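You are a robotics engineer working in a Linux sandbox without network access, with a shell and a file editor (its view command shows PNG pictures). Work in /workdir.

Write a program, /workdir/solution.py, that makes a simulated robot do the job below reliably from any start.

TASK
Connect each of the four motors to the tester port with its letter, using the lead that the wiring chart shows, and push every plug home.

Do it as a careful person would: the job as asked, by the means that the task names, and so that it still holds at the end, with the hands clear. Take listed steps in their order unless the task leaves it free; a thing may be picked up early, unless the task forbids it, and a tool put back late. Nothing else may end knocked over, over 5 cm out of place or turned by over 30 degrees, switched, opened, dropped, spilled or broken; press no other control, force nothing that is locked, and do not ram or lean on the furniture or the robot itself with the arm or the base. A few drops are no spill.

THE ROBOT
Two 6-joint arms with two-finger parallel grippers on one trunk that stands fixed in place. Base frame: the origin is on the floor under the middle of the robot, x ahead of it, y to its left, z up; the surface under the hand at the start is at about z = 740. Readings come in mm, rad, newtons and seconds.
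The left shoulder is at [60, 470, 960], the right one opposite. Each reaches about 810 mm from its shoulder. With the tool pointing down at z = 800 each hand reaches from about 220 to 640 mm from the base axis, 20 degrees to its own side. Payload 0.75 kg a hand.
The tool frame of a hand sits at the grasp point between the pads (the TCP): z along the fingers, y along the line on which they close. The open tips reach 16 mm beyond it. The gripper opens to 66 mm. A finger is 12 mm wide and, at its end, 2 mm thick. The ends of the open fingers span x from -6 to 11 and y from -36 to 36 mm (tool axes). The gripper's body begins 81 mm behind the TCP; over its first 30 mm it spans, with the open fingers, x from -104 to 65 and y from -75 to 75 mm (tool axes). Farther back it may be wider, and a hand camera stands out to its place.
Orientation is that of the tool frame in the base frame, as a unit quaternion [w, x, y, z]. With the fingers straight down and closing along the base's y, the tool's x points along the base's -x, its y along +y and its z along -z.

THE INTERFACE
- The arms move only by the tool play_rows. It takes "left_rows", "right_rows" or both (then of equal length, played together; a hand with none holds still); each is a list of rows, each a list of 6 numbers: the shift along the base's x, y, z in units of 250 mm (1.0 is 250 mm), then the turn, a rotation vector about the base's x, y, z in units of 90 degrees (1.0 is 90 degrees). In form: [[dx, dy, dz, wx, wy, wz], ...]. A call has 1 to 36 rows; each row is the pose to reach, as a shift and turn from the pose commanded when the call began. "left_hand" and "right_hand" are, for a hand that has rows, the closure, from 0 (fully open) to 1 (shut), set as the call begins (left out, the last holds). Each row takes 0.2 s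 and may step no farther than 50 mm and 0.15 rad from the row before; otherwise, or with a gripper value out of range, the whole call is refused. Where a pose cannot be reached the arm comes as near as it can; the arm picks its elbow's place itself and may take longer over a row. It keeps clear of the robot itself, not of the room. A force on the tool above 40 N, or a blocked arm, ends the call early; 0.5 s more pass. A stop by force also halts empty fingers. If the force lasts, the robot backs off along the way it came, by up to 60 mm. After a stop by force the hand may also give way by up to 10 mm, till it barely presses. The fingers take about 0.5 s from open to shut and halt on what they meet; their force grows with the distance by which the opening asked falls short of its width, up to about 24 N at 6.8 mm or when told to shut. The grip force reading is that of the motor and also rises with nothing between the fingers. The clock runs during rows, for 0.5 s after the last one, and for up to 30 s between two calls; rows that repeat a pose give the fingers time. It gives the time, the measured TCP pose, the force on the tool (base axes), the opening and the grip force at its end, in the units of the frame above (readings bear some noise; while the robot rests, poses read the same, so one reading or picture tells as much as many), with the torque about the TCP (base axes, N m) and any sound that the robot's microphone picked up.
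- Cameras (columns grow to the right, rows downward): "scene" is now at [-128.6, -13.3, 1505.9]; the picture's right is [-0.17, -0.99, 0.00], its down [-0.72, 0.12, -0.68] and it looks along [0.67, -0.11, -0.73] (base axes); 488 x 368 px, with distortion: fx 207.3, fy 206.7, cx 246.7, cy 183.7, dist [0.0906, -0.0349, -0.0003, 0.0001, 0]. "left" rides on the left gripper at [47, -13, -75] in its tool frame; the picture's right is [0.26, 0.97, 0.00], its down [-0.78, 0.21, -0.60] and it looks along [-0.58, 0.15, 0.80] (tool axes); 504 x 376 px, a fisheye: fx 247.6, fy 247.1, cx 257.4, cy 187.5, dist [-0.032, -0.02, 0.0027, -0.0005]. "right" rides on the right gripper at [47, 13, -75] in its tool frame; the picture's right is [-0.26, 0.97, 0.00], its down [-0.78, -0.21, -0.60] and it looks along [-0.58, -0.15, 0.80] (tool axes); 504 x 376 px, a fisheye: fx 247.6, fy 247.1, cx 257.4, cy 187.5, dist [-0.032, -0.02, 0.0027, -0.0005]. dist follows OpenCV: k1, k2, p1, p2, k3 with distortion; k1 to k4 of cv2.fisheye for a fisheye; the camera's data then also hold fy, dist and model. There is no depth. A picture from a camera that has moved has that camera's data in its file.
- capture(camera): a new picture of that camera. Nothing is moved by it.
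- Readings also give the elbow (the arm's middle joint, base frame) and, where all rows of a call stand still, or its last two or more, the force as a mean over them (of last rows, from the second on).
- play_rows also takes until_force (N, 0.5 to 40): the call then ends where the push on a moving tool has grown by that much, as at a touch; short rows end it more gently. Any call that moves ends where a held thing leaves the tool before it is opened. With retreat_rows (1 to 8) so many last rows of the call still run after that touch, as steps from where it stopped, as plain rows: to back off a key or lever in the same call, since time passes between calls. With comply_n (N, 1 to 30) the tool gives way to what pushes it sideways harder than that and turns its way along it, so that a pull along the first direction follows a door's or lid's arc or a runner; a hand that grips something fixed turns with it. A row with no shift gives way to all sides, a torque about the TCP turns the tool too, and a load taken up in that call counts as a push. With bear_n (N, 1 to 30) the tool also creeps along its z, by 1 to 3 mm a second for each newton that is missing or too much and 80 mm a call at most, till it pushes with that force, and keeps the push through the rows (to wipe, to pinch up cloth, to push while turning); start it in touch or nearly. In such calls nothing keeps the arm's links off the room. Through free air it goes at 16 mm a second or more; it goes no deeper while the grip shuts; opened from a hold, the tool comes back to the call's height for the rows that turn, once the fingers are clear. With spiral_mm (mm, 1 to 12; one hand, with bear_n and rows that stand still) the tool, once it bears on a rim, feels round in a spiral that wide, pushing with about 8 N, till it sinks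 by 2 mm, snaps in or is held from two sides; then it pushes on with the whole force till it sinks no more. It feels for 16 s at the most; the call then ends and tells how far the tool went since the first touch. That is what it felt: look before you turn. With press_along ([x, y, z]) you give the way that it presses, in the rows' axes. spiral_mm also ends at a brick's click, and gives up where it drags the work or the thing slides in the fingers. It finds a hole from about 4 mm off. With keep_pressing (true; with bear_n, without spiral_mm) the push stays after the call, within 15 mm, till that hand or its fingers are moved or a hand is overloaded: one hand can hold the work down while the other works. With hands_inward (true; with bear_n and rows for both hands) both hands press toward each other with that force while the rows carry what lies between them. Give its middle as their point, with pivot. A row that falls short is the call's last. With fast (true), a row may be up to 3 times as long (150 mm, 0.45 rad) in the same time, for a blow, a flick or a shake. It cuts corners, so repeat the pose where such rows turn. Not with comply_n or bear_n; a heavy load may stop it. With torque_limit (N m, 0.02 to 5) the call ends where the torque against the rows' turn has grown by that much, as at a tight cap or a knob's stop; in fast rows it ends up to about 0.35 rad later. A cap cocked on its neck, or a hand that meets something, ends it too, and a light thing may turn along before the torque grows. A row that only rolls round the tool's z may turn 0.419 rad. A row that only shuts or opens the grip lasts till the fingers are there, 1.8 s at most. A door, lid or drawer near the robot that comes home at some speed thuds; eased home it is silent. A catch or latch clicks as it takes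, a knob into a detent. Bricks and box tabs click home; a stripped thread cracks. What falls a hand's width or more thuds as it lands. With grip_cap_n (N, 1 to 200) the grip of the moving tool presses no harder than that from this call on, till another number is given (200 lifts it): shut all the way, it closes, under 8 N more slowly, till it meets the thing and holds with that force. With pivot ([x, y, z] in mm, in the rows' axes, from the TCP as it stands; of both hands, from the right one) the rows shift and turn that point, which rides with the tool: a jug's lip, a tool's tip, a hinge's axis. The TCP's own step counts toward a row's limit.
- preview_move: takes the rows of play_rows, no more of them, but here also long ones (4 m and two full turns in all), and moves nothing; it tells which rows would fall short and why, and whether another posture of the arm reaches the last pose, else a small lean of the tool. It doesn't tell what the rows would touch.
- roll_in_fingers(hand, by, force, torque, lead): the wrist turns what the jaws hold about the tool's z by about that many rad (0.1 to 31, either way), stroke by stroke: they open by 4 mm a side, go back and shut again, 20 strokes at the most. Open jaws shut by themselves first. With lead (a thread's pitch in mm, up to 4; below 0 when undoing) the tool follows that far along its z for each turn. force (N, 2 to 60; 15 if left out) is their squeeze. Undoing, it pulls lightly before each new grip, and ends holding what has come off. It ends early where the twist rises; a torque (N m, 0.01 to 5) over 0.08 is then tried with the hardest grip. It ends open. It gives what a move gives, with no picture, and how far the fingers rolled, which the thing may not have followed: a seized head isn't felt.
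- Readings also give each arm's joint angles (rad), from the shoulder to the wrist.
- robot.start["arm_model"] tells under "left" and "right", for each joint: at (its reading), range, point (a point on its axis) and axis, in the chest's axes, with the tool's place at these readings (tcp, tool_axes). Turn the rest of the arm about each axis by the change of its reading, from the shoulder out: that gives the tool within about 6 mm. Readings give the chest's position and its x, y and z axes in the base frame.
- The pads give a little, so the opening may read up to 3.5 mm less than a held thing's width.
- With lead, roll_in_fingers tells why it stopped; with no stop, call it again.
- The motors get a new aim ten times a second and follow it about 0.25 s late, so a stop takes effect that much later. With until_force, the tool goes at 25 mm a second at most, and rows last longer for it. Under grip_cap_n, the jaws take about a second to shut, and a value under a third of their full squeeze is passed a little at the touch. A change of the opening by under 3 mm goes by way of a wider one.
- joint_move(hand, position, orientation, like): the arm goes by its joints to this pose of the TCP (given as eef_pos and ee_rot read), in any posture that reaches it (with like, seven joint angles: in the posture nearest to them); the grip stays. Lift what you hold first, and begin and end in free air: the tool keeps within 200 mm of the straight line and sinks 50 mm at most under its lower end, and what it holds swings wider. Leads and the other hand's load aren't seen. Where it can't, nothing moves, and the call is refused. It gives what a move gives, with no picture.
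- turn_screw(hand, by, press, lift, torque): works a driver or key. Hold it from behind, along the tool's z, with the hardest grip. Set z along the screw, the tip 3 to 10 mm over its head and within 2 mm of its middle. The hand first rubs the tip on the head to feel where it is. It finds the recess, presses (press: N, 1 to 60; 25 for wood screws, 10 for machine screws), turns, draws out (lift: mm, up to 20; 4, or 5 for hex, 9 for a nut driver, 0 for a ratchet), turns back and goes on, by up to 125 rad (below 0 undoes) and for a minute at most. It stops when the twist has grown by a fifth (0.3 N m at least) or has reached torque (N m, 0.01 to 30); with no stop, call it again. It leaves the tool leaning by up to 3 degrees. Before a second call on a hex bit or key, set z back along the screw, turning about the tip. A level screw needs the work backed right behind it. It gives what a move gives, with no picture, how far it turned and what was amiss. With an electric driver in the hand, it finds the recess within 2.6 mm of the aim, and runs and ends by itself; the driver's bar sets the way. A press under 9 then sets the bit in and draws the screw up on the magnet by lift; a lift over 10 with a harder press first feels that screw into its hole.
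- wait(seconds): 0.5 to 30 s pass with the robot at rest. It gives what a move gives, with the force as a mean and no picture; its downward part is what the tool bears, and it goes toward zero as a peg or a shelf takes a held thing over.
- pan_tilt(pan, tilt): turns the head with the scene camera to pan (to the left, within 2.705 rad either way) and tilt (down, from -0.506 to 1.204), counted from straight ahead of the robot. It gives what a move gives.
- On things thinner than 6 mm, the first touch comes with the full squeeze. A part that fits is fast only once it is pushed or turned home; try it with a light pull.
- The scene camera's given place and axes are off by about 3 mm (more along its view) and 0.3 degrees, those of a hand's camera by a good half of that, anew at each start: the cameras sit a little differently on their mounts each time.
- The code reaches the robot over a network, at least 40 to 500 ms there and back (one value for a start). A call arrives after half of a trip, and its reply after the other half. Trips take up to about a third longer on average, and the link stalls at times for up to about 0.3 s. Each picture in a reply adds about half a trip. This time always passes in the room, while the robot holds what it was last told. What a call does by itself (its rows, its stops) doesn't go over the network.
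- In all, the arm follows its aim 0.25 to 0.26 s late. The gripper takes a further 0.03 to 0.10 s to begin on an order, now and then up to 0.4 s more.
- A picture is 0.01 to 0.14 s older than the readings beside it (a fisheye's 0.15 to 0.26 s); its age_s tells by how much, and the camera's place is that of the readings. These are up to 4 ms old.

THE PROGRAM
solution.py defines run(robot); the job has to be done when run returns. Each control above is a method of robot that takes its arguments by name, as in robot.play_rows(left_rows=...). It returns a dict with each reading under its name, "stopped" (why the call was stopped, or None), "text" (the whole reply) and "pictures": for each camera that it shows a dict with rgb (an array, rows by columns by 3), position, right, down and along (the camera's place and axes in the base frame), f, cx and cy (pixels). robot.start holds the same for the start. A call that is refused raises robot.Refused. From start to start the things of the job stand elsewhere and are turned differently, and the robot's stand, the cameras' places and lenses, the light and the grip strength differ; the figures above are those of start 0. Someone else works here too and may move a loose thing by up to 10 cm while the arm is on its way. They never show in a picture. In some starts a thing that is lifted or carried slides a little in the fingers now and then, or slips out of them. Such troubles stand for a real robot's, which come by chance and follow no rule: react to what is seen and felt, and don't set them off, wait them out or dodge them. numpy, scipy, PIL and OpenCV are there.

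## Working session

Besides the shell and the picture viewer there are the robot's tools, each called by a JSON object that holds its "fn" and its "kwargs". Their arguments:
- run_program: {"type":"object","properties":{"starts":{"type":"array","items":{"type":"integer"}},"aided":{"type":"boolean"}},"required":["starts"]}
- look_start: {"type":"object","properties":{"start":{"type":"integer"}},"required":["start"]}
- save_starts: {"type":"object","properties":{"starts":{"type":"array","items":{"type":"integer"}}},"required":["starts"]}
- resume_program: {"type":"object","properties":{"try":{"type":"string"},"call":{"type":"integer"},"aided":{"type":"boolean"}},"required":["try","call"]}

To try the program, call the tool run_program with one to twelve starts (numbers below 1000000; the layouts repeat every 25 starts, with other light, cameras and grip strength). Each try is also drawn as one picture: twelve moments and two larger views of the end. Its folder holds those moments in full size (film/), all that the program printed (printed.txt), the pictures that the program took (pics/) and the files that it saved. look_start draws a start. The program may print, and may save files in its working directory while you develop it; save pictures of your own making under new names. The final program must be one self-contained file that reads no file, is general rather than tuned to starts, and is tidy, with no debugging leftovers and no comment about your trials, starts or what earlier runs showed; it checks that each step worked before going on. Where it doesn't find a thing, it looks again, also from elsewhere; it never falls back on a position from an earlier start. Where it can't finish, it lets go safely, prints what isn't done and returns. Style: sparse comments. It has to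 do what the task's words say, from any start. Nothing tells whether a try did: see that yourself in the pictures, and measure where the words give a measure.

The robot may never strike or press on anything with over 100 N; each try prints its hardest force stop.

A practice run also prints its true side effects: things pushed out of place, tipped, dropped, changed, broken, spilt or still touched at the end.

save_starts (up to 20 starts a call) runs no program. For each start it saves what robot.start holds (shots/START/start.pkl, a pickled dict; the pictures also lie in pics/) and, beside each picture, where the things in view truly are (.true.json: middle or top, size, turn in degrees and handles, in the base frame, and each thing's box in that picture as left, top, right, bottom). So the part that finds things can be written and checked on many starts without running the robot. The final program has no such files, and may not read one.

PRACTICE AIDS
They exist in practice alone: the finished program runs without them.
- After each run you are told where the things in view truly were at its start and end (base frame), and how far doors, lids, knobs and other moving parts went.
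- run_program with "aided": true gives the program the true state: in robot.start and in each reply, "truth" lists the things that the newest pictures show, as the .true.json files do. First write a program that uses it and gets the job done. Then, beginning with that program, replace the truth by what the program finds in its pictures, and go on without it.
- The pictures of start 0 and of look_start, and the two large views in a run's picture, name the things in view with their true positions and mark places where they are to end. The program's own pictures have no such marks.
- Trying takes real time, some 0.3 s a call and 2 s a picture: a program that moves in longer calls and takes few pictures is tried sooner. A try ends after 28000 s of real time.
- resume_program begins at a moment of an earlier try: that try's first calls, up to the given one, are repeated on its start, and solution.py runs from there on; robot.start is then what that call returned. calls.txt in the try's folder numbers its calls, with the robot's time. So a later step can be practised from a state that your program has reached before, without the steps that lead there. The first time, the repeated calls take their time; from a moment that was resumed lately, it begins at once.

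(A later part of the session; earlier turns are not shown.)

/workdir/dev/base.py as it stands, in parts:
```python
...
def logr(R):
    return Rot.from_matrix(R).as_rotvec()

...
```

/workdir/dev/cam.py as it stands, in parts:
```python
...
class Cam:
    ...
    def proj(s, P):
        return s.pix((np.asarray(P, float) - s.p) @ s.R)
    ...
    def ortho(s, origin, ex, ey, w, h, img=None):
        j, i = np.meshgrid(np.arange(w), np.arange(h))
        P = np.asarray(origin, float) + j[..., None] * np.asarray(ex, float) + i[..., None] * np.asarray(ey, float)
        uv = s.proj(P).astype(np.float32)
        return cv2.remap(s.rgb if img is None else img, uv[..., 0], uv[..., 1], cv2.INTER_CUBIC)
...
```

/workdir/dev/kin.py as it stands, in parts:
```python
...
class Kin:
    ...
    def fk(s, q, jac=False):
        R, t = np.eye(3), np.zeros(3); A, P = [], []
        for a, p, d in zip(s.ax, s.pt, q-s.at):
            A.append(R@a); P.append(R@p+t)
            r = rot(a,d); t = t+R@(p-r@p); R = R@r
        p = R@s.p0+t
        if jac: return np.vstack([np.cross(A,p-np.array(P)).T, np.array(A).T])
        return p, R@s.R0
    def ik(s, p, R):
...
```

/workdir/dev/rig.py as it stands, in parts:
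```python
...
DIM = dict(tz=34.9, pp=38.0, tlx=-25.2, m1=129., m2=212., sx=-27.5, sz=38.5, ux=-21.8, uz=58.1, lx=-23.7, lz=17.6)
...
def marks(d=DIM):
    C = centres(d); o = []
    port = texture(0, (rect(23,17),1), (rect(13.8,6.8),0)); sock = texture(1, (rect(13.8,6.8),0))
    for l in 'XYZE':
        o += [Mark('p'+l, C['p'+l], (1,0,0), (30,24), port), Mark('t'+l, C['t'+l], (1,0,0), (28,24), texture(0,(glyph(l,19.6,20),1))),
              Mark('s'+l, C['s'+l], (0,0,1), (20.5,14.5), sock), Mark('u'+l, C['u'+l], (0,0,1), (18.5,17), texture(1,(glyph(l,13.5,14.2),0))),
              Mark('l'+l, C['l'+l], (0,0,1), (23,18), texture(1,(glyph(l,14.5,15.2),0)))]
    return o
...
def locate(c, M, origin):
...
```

```bash
cd /workdir; python3 -c "import matplotlib; print(matplotlib.__version__)"; python3 - <<'EOF'
import pickle,sys
sys.path.insert(0,'dev')
from kin import *
from base import logr
np.set_printoptions(suppress=True,linewidth=160)
st=pickle.load(open('shots/0/start.pkl','rb'))
L=pickle.load(open('runs/005_start0/log.pkl','rb'))
k=Kin(st,'left'); q0=k.ik(L[0]['cp'],L[0]['cR']); print(q0)
for l in L[:3]: print(l['p']-l['cp'],l['F'],l['t'])
for j in range(6):
    S=[l for l in L if l['tag']=='j%d'%j]
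    if j==0: print('cmd ',np.array([(k.ik(l['cp'],l['cR'])-q0)[j]*1000 for l in S]).round().astype(int))
    print('j',j,np.array([(l['q']-q0)[j]*1000 for l in S]).round().astype(int), 'others', (np.ptp([l['q'] for l in S],axis=0)*1000).round())
for j in range(3):
    S=[l for l in L if l['tag']=='x%d'%j]
    for l in S: print(j,(l['cp']-L[0]['cp']),(l['p']-L[0]['cp']).round(1),((l['q']-k.ik(l['cp'],l['cR']))*1000).round(),l['F'])
EOF
```

```text
[ 0.90413988  0.60873878  1.68519021 -0.86968537  0.63015544  1.56853335]
[-0.6 -1.1  4.4] [0.4 0.1 2.1] 4.5
[-1.3 -0.6  3.3] [0.4 0.7 1.1] 7.0
[-1.4 -0.4  2.8] [-0.2  1.3  1.7] 9.6
cmd  [ 10  20  30  40  50  40  30  20  10   0 -10 -20 -30 -40 -50 -30 -10   0]
j 0 [  7  16  25  37  44  38  30  23  11   2  -9 -19 -30 -38 -47 -33 -10  -2] others [91.  3.  7. 18. 10. 20.]
j 1 [ -9   5  14  25  30  30  30  30  19  14   0  -7 -14 -24 -37 -37 -30 -19] others [ 0. 67.  1. 14.  9. 20.]
j 2 [ 27  38  46  55  66  66  59  46  38  24  15   3  -8 -15 -20 -15   3  13] others [ 2.  7. 86. 14.  7. 19.]
j 3 [  8   6  10  29  32  37  32  11   4   1  -1 -20 -39 -45 -45 -34 -25 -18] others [ 2.  1.  1. 82.  9. 25.]
j 4 [-10   4  12  23  35  33  24  11   5  -3 -19 -24 -38 -45 -56 -44 -24 -17] others [ 0.  2.  0. 11. 91. 14.]
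j 5 [  7  16  26  31  49  49  45  18  11  -3  -9 -16 -26 -37 -51 -38 -23 -10] others [  0.   0.   1.  11.   4. 100.]
0 [3. 0. 0.] [-1.4  2.6 -0.8] [  2. -11.  22.   1. -10.  -5.] [-4.2  4.8  0.9]
0 [6. 0. 0.] [1.2 3.  0.5] [  1. -16.  26.  -2. -10.  -3.] [-3.9  4.6  1. ]
0 [9. 0. 0.] [4.5 2.7 0.6] [  2. -16.  24.  -2. -10.  -4.] [-3.2  5.2  1.8]
0 [12.  0.  0.] [7.5 2.9 0.4] [  2. -14.  26.  -3. -10.  -3.] [-4.4  5.   1.9]
0 [15.  0.  0.] [11.1  2.5  0.5] [ -0. -14.  23.   0. -10.  -7.] [-3.3  4.7  1.2]
0 [12.  0.  0.] [11.1  2.3  0.6] [ -5.  -9.  14.   4. -10.  -8.] [-0.1 -0.1  2.1]
0 [9. 0. 0.] [ 7.5  1.5 -0.8] [ -1.  -5.  11.   2. -10.  -6.] [ 2.3 -3.3  0.3]
0 [6. 0. 0.] [ 5.5  2.  -2.3] [ -4.   0.   7.   3. -10.  -9.] [ 2.  -2.5 -0.2]
0 [3. 0. 0.] [ 2.1  2.1 -4.8] [ -5.   5.   6.   6.  -9. -12.] [ 3.8 -4.1 -2.3]
0 [0. 0. 0.] [-0.8  3.1 -6.8] [ -5.   9.   6.   6.  -9. -12.] [ 4.2 -4.6 -2.9]
0 [-3.  0.  0.] [-4.2  3.7 -8.9] [ -5.  14.   6.   5.  -9. -13.] [ 4.  -5.8 -4.3]
0 [-6.  0.  0.] [-8.1  2.8 -9.2] [ -4.  13.   6.   6. -10.  -9.] [ 4.1 -4.9 -3.7]
0 [-9.  0.  0.] [-10.5   2.6  -8.8] [ -4.  14.   5.   5. -10. -11.] [ 3.7 -4.7 -4.6]
0 [-12.   0.   0.] [-13.9   3.3  -8.9] [ -4.  13.   8.   5. -10. -12.] [ 4.9 -4.1 -3.4]
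0 [-6.  0.  0.] [-12.3   4.9  -8.6] [  1.   2.  25.  -2. -10.  -2.] [-1.8  1.7 -1.7]
0 [0. 0. 0.] [-4.4  3.6 -3.3] [-0. -7. 22.  3. -9. -9.] [-2.8  3.6 -0.7]
1 [0. 3. 0.] [-3.   5.2 -3.3] [ -1.  -1.   8.   9.  -3. -12.] [ 0.7 -1.6 -0.1]
1 [0. 6. 0.] [-2.5  7.  -4.5] [ -1.   5.   4.   8.  -4. -12.] [ 3.3 -4.3 -1.5]
1 [0. 9. 0.] [-2.7 11.  -7.1] [ -1.  10.   5.   7.  -3. -13.] [ 4.3 -4.4 -2.3]
1 [ 0. 12.  0.] [-2.8 15.6 -9.1] [ -2.  13.   7.   6.  -4. -15.] [ 4.2 -6.  -3.3]
1 [ 0. 15.  0.] [-2.7 17.3 -9.5] [ -2.  15.   4.   6.  -5. -14.] [ 4.2 -5.5 -3.9]
1 [ 0. 12.  0.] [-2.7 17.3 -9.2] [ -6.   9.  15.  -0. -11. -10.] [ 2.1 -2.6 -3.5]
1 [0. 9. 0.] [-4.6 16.3 -8.8] [ -4.   3.  25.  -0. -10.  -6.] [-1.4  2.4 -2.3]
1 [0. 6. 0.] [-3.9 12.1 -5.9] [ -4.  -4.  25.  -1. -11.  -5.] [-1.7  2.9 -1.6]
1 [0. 3. 0.] [-3.3  8.8 -3.2] [ -5. -10.  26.  -0. -11.  -5.] [-3.5  4.4 -0.7]
1 [0. 0. 0.] [-2.2  4.8  0.2] [ -5. -14.  24.  -1. -12.  -5.] [-3.6  5.8  0.4]
1 [ 0. -3.  0.] [-2.8  1.4  0.6] [ -4. -16.  24.  -2. -11.  -5.] [-3.7  4.3  1.5]
1 [ 0. -6.  0.] [-2.7 -1.2  0.5] [ -3. -16.  26.  -2. -12.  -6.] [-3.9  4.5  0.9]
1 [ 0. -9.  0.] [-3.  -4.8  1.3] [ -1. -17.  26.  -3. -11.  -4.] [-4.2  5.4  1.5]
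1 [  0. -12.   0.] [-2.5 -7.3  0.7] [ -4. -16.  25.  -2. -13.  -3.] [-4.2  4.9  0.8]
1 [ 0. -6.  0.] [-2.3 -5.2 -0.7] [  1.  -4.   8.   6.  -3. -11.] [ 2.6 -3.8 -0.8]
1 [0. 0. 0.] [-2.1  1.7 -5.7] [ -0.   7.   4.   8.  -3. -14.] [ 3.2 -3.9 -3. ]
2 [0. 0. 3.] [-2.4  2.1 -6. ] [-0. 14.  6.  0. -8. -7.] [ 4.4 -4.9 -3.2]
2 [0. 0. 6.] [-3.1  2.7 -4.8] [ -0.  17.   9.   2.  -9. -10.] [ 2.6 -3.4 -4. ]
2 [0. 0. 9.] [-3.4  2.8 -2.6] [ -2.  17.  10.   2. -10. -11.] [ 2.1 -3.8 -4.6]
2 [ 0.  0. 12.] [-3.3  3.3  0.2] [ -2.  17.  10.   0. -10.  -6.] [ 3.6 -3.6 -4.1]
2 [ 0.  0. 15.] [-2.5  2.1  4.9] [ -2.  13.  11.  -7. -14.   1.] [ 3.8 -5.1 -3.9]
2 [ 0.  0. 12.] [-2.3  2.2  5.1] [ -2.   7.  10.  -2. -10.  -2.] [ 2.7 -3.7 -1.7]
2 [0. 0. 9.] [-1.9  2.1  5.8] [-2.  1. 10. -2. -7. -3.] [ 3.2 -3.9 -0.9]
2 [0. 0. 6.] [-1.5  1.6  5.6] [-2. -6. 12. -5. -9.  1.] [ 2.9 -2.7  0.4]
2 [0. 0. 3.] [-1.1  1.1  5.5] [ -2. -12.  13.  -7. -10.   2.] [ 0.9 -2.   1.7]
2 [0. 0. 0.] [-0.8  0.6  5.3] [ -2. -17.  15.  -4.  -9.   0.] [ 0.2 -1.9  3.5]
2 [ 0.  0. -3.] [-0.5  0.5  1.8] [ -2. -16.  14.  -6. -12.   0.] [ 1.3 -2.   2.3]
2 [ 0.  0. -6.] [-0.8  0.6 -1.1] [ -2. -16.  14.  -8. -10.   1.] [-0.3 -1.1  2.2]
2 [ 0.  0. -9.] [-1.1  1.  -5.2] [ -2. -16.  14.  -7. -10.   1.] [ 0.2 -0.4  1.1]
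2 [  0.   0. -12.] [-1.2  1.5 -8. ] [ -2. -15.  16.  -5.  -9.  -3.] [0.  0.1 2.4]
2 [ 0.  0. -6.] [-1.8  1.8 -8.5] [ -2.  -2.  16. -11. -14.   6.] [ 1.  -0.8 -0.5]
2 [0. 0. 0.] [-3.3  3.3 -9.6] [ -2.  11.  17. -10. -16.   2.] [ 1.2 -2.  -3.3]Traceback (most recent call last):
  File "<string>", line 1, in <module>
    import matplotlib; print(matplotlib.__version__)
    ^^^^^^^^^^^^^^^^^
ModuleNotFoundError: No module named 'matplotlib'
```

```bash
cd /workdir
cat > dev/col.py <<'EOF'
import pickle,sys,json
sys.path.insert(0,'dev')
from rig import *
np.set_printoptions(suppress=True,linewidth=160)
M=marks()
for s in range(20):
    st=pickle.load(open(f'shots/{s}/start.pkl','rb'))
    T={}
    for c in ['scene','left','right']:
        for t in json.load(open(f'shots/{s}/pics/000_{c}.true.json'))['things']: T[(t['name'],tuple(t['centre']))]=t
    dy={2:0,5:0,15:0,12:-50,1:100}.get(s)
    for t in T.values():
        if t['name']=='fan bridge': dy=t['centre'][1]+470
    for cam in ('scene','left','right'):
        c=Cam(st['pictures'][cam]); O=np.array([541.7,-11+dy,740]); txt=''
        if cam!='scene':
            p0,R0=c.p-O,c.R.copy(); obs=locate(c,M,O)
            if len(obs)<4: print(s,cam,'few',len(obs)); continue
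            txt='%d %.2f '%(len(obs),np.abs([c.proj(m.c)-uv for m,uv,_ in obs]).mean())+str((c.p-p0).round())+str(np.degrees(logr(c.R@R0.T)).round(1))
            c.p=c.p+O
        o=c.ortho([480,200+dy,740],[0,-4,0],[-4,0,0],110,50).reshape(-1,3).astype(float); o=o[o.sum(1)>np.percentile(o.sum(1),50)]; mat=np.median(o,0)
        out=[]
        for k in ('red','green','blue','yellow'):
            best=None
            for t in T.values():
                if t['name']==k+' motor plug':
                    o=c.ortho(np.array(t['centre'])+[10,14,0],[0,-1,0],[-1,0,0],28,20).reshape(-1,3)/mat
                    v=o@{'red':[1,-.5,-.5],'green':[-.5,1,-.5],'blue':[-.5,-.5,1],'yellow':[.5,.5,-1]}[k]
                    q=o[v>=np.percentile(v,90)].mean(0)
                    if best is None or v.max()>best[0]: best=(v.max(),q)
            out.append(str(best[1].round(2)))
        if s<12: print(s,cam,mat,(mat/mat.mean()).round(2),*out,txt)
EOF
python3 dev/col.py
```

```text
0 scene [123. 123. 121.] [1.01 1.01 0.99] [1.09 0.33 0.29] [0.38 0.64 0.37] [0.39 0.57 0.97] [1.23 1.01 0.38] 
0 left [149. 156. 156.] [0.97 1.02 1.02] [1.25 0.38 0.34] [0.36 0.72 0.35] [0.47 0.64 1.02] [1.27 0.99 0.25] 8 0.10 [ 5. -4.  7.][1.8 0.1 3.4]
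0 right [158. 165. 165.] [0.97 1.01 1.01] [1.26 0.42 0.38] [0.38 0.72 0.38] [0.52 0.69 1.07] [1.3  1.02 0.24] 6 0.11 [ 2.  3. -3.][-2.8 -4.3  0.2]
1 scene [131. 144. 146.] [0.93 1.03 1.04] [1.06 0.31 0.28] [0.45 0.76 0.42] [0.27 0.4  0.69] [1.5  1.23 0.44] 
1 left few 3
1 right [148. 160. 162.] [0.94 1.02 1.03] [1.16 0.36 0.32] [0.39 0.78 0.38] [0.3  0.46 0.79] [1.45 1.18 0.24] 4 0.08 [-0.  1.  3.][-0.6 -0.3 -3.2]
2 scene [149. 161. 169.] [0.93 1.01 1.06] [0.94 0.32 0.3 ] [0.49 0.78 0.5 ] [0.41 0.6  0.96] [1.26 1.05 0.48] 
2 left [181. 196. 207.] [0.93 1.01 1.06] [0.97 0.97 0.97] [0.53 0.68 0.54] [0.95 0.96 0.99] [0.41 0.73 0.39] 7 0.36 [  7. -16.   0.][ 0.4 -0.7 -1.8]
2 right [181. 196. 208.] [0.93 1.01 1.07] [0.97 0.78 0.78] [0.54 0.7  0.57] [0.47 0.59 0.83] [0.47 0.73 0.41] 7 0.21 [-5. -8.  7.][-1.6  3.2 -4.7]
3 scene [146. 162. 169.] [0.92 1.02 1.06] [0.93 0.32 0.29] [0.45 0.77 0.46] [0.39 0.59 0.99] [1.44 1.17 0.39] 
3 left [215. 235. 246.] [0.93 1.01 1.06] [1.05 0.3  0.26] [0.44 0.8  0.43] [0.56 0.71 1.03] [1.18 1.07 0.32] 9 0.07 [ 7. -6.  8.][-1.6  1.4  1.5]
3 right [184.5 199.  205. ] [0.94 1.01 1.05] [1.07 0.29 0.26] [0.43 0.8  0.43] [0.48 0.67 1.03] [1.29 1.06 0.3 ] 5 0.06 [ 2. -0.  4.][-2.2 -0.9  1.9]
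4 scene [156. 163. 165.] [0.97 1.01 1.02] [1.08 0.37 0.33] [0.32 0.55 0.31] [0.38 0.55 0.91] [1.46 1.19 0.44] 
4 left [153. 159. 162.] [0.97 1.01 1.03] [1.21 0.33 0.3 ] [0.34 0.64 0.33] [0.36 0.54 0.9 ] [1.34 1.14 0.38] 8 0.08 [ 3. -4.  8.][-2.2  1.5  2.4]
4 right few 3
5 scene [158. 169. 179.] [0.94 1.   1.06] [1.15 0.37 0.32] [0.37 0.59 0.35] [0.42 0.6  0.96] [1.56 1.33 0.54] 
5 left [207. 226. 239.] [0.92 1.01 1.07] [1.2  0.42 0.38] [0.41 0.68 0.39] [0.54 0.69 1.01] [1.04 0.82 0.22] 7 0.11 [-2.  0.  8.][-2.5  2.5  2.6]
5 right [204. 216. 227.] [0.95 1.   1.05] [1.23 0.46 0.43] [0.41 0.68 0.38] [0.39 0.6  0.98] [1.05 0.83 0.2 ] 9 0.13 [-2. -2.  7.][ 2.6 -0.1  2.8]
6 scene [151. 158. 167.] [0.95 1.   1.05] [0.79 0.25 0.23] [0.39 0.65 0.38] [0.36 0.53 0.89] [1.43 1.18 0.45] 
6 left [199. 211. 226.] [0.94 1.   1.07] [0.84 0.22 0.19] [0.41 0.77 0.4 ] [0.39 0.57 0.92] [1.27 1.02 0.25] 7 0.07 [ 4. -2.  3.][ 2.3 -0.7 -1.7]
6 right few 0
7 scene [154.5 181.  201. ] [0.86 1.01 1.12] [1.22 0.37 0.34] [0.46 0.82 0.46] [0.41 0.64 1.05] [1.48 1.22 0.4 ] 
7 left [194. 203. 205.] [0.97 1.01 1.02] [1.21 0.37 0.33] [0.47 0.85 0.46] [0.46 0.67 1.06] [1.25 1.07 0.39] 8 0.12 [ 2. -5.  3.][ 1.7 -2.1 -1.8]
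7 right few 3
8 scene [144. 165. 180.] [0.88 1.01 1.1 ] [1.18 0.35 0.32] [0.48 0.79 0.45] [0.4  0.59 0.99] [1.48 1.21 0.43] 
8 left few 3
8 right few 0
9 scene [145. 163. 182.] [0.89 1.   1.11] [0.88 0.25 0.23] [0.33 0.56 0.34] [0.42 0.59 0.96] [1.46 1.19 0.49] 
9 left [179. 203. 219.] [0.89 1.01 1.09] [0.96 0.29 0.27] [0.24 0.44 0.22] [0.6  0.75 1.07] [1.36 1.14 0.37] 5 0.05 [ 3. -1.  8.][0.3 2.7 2. ]
9 right [195. 210. 219.] [0.94 1.01 1.05] [1.03 0.3  0.27] [0.37 0.69 0.36] [0.5  0.65 0.97] [1.31 1.15 0.36] 4 0.08 [-1. -2.  0.][ 2.9 -0.1 -2.4]
10 scene [172. 186. 200.] [0.92 1.   1.08] [0.97 0.31 0.28] [0.39 0.67 0.39] [0.39 0.57 0.91] [1.05 0.86 0.32] 
10 left [190. 203. 207.] [0.95 1.01 1.03] [1.05 0.36 0.33] [0.4  0.75 0.39] [0.44 0.62 0.96] [1.07 0.87 0.35] 8 0.11 [ 0. -7.  4.][ 2.6 -2.6 -0.1]
10 right [211. 224. 231.] [0.95 1.01 1.04] [1.13 0.35 0.31] [0.39 0.75 0.39] [0.52 0.7  1.05] [1.16 0.95 0.22] 6 0.06 [-1.  1.  6.][ 0.2 -1.2  1.2]
11 scene [148. 156. 155.] [0.97 1.02 1.01] [1.1  0.32 0.28] [0.44 0.73 0.43] [0.41 0.58 0.94] [1.55 1.29 0.58] 
11 left [161. 166. 160.] [0.99 1.02 0.99] [0. 0. 0.] [0.43 0.78 0.41] [0.   0.   0.01] [1.53 1.27 0.39] 10 0.08 [4. 1. 1.][-1.2 -0.3 -2.8]
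11 right [177. 190. 192.] [0.95 1.02 1.03] [1.18 0.35 0.31] [0.39 0.76 0.38] [0.4  0.61 1.01] [1.36 1.19 0.47] 6 0.08 [-3.  0.  5.][-1.4 -1.9  5.4]
14 right few 3
18 left few 3
```

```bash
cd /workdir; cat > dev/off.py <<'EOF'
import pickle,sys,time
sys.path.insert(0,'dev')
from rig import *
import rig
from kin import *
np.set_printoptions(suppress=True,linewidth=160)
DIM.update({'tlx': -25.4, 'm1': 128., 'm2': 210.2, 'sx': -27.3, 'sz': 37.85, 'ux': -21.4, 'uz': 57., 'lx': -21.45, 'lz': 16.0})
st=pickle.load(open('shots/0/start.pkl','rb'))
L=pickle.load(open('runs/004_start0/log.pkl','rb'))
K={s:Kin(st,s) for s in ('left','right')}
M=marks(DIM); O=np.array([541.7,-11,740])
for side in K:
    D=[]; k=K[side]
    for l in L[1:]:
        if l['side']!=side: continue
        c=Cam(l['pic']); p0,R0=c.p.copy(),c.R.copy()
        obs=locate(c,M,O)
        if len(obs)>=5:
            Rt=c.R@R0.T; tcp=c.p+O+Rt@(l['p']-p0)
            D.append((l['q'][k.use],np.r_[tcp-l['p'],logr(Rt)],l))
            print(side,l['p'],l['R'].T@(p0-l['p']),(tcp-l['p']).round(1),np.degrees(logr(Rt)).round(1),np.degrees(l['R'].T@logr(Rt)).round(1))
    W=np.r_[1,1,1,200,200,200]
    A=np.vstack([np.hstack([k.fk(q,True),np.eye(6)[:,:3],np.vstack([l['R'],np.zeros((3,3))])])*W[:,None] for q,e,l in D]); b=np.concatenate([e*W for q,e,l in D])
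    reg=np.diag(np.r_[[1/.03]*6,[1/2]*3,[1/1.5]*3])
    x=np.linalg.lstsq(np.vstack([A,reg]),np.r_[b,np.zeros(12)],rcond=None)[0]
    print(np.degrees(x[:6]).round(2),x[6:].round(1)); r=(b-A@x).reshape(-1,6); r[:,3:]*=57.3/200; print(r.round(1))
EOF
python3 dev/off.py
```

```text
left [438.1  83.7 829.8] [ 47.00085807 -12.73877388 -76.27885016] [ 1.4 -1.4  0.8] [-0.2 -1.3  2.6] [-0.7 -1.2 -2.5]
left [435.8  22.9 847.8] [ 47.22427575 -12.41344294 -76.54419778] [1.4 0.2 0.2] [ 0.2 -0.8  2.9] [-1.2 -0.8 -2.7]
left [458.1   8.6 858.8] [ 47.58690643 -12.90330713 -77.39154348] [ 0.3  3.8 -4.9] [ 2.  -0.3  3.7] [-2.3 -0.3 -3.5]
left [426.8 -49.6 804.2] [ 46.78392256 -12.83448527 -76.57121246] [ 0.9  0.4 -1.2] [-0.8 -0.3  2.4] [-0.9 -0.6 -2.3]
[ 0.4   1.12 -1.08 -1.58  0.97  3.77] [-0.1 -0.   1.6 -0.8  0.6 -1.1]
[[-0.5 -0.8  0.3 -0.   0.2 -0. ]
 [-0.  -0.5  1.6 -0.2 -0.  -0. ]
 [ 0.2  0.8 -1.9  0.6  0.3  0.1]
 [ 0.3  0.5  0.4 -0.3  0.  -0.1]]
right [ 378.3 -152.9  950.8] [ 47.30985957  11.64768418 -75.15343399] [-10.9   3.2 -13.6] [-4.2 -0.5  2.7] [-1.7  4.2 -2.1]
right [ 378.3 -152.9  950.8] [ 46.73919273  11.15476372 -75.11643701] [-11.    3.3 -13.8] [-4.2 -0.5  2.7] [-1.7  4.2 -2.1]
right [ 399.2 -189.8  837. ] [ 46.44194456  12.14900459 -74.74889613] [ 3.1 14.4  2.1] [-1.6 -2.9  3. ] [ 0.2 -2.8 -3.4]
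right [ 435.8 -193.7  801.5] [ 47.0140331   12.60884646 -75.0683534 ] [ 1.6 16.1  2.2] [-1.2 -2.2  3.8] [-0.8 -2.2 -3.9]
right [ 437.4 -123.3  800.6] [ 46.78882216  12.80867635 -75.01489139] [ 1.6 15.1  2.2] [-1.1 -3.1  3.6] [-0.8 -3.1 -3.7]
right [ 437.7 -152.1  822.1] [ 46.81952855  12.23121938 -74.68379355] [-1.5 14.9  0.9] [-1.5 -2.3  3.4] [ 0.3 -1.7 -4. ]
right [436.1 -84.3 829.4] [ 47.05990587  12.64663114 -74.94483291] [ 5.8 12.4  4.6] [-1.3 -4.4  2.5] [-1.4 -4.6 -2.1]
right [435.8 -22.  849.3] [ 46.94359131  12.23683978 -74.88664091] [4.8 9.7 1.8] [-1.9 -4.2  1.1] [ 1.4 -4.2 -1.7]
right [460.   -9.6 861.9] [ 46.61860724  12.56376662 -75.01997886] [ 2.8  2.4 -5.8] [-3.3 -4.1 -1.6] [ 3.4 -4.2  1.2]
right [426.2  49.2 804.9] [ 47.06272882  12.0523457  -74.55320596] [-3.  14.5  2.6] [-0.9 -3.9  2.2] [ 0.6 -3.4 -3. ]
[ 1.5   0.89 -0.65 -5.46 -0.47  2.27] [-1.5  2.   0.6 -1.3  2.1  0.2]
[[-0.1  0.  -0.7  0.2 -0.1  0. ]
 [-0.2  0.1 -0.9  0.1 -0.1  0. ]
 [-0.5  0.9  0.2 -0.1  0.  -0.4]
 [-0.2 -0.3  0.8 -0.   0.3 -0. ]
 [ 0.1 -0.5  0.2  0.1 -0.1  0.2]
 [-0.6  0.2  0.7  0.   0.1 -0. ]
 [ 0.6 -0.1  0.5  0.1 -0.1  0.2]
 [ 1.1  0.9  1.1  0.1  0.2  0. ]
 [-0.7 -1.4 -2.  -0.3  0.2 -0.1]
 [ 0.   0.7  0.3  0.1  0.   0.1]]
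```

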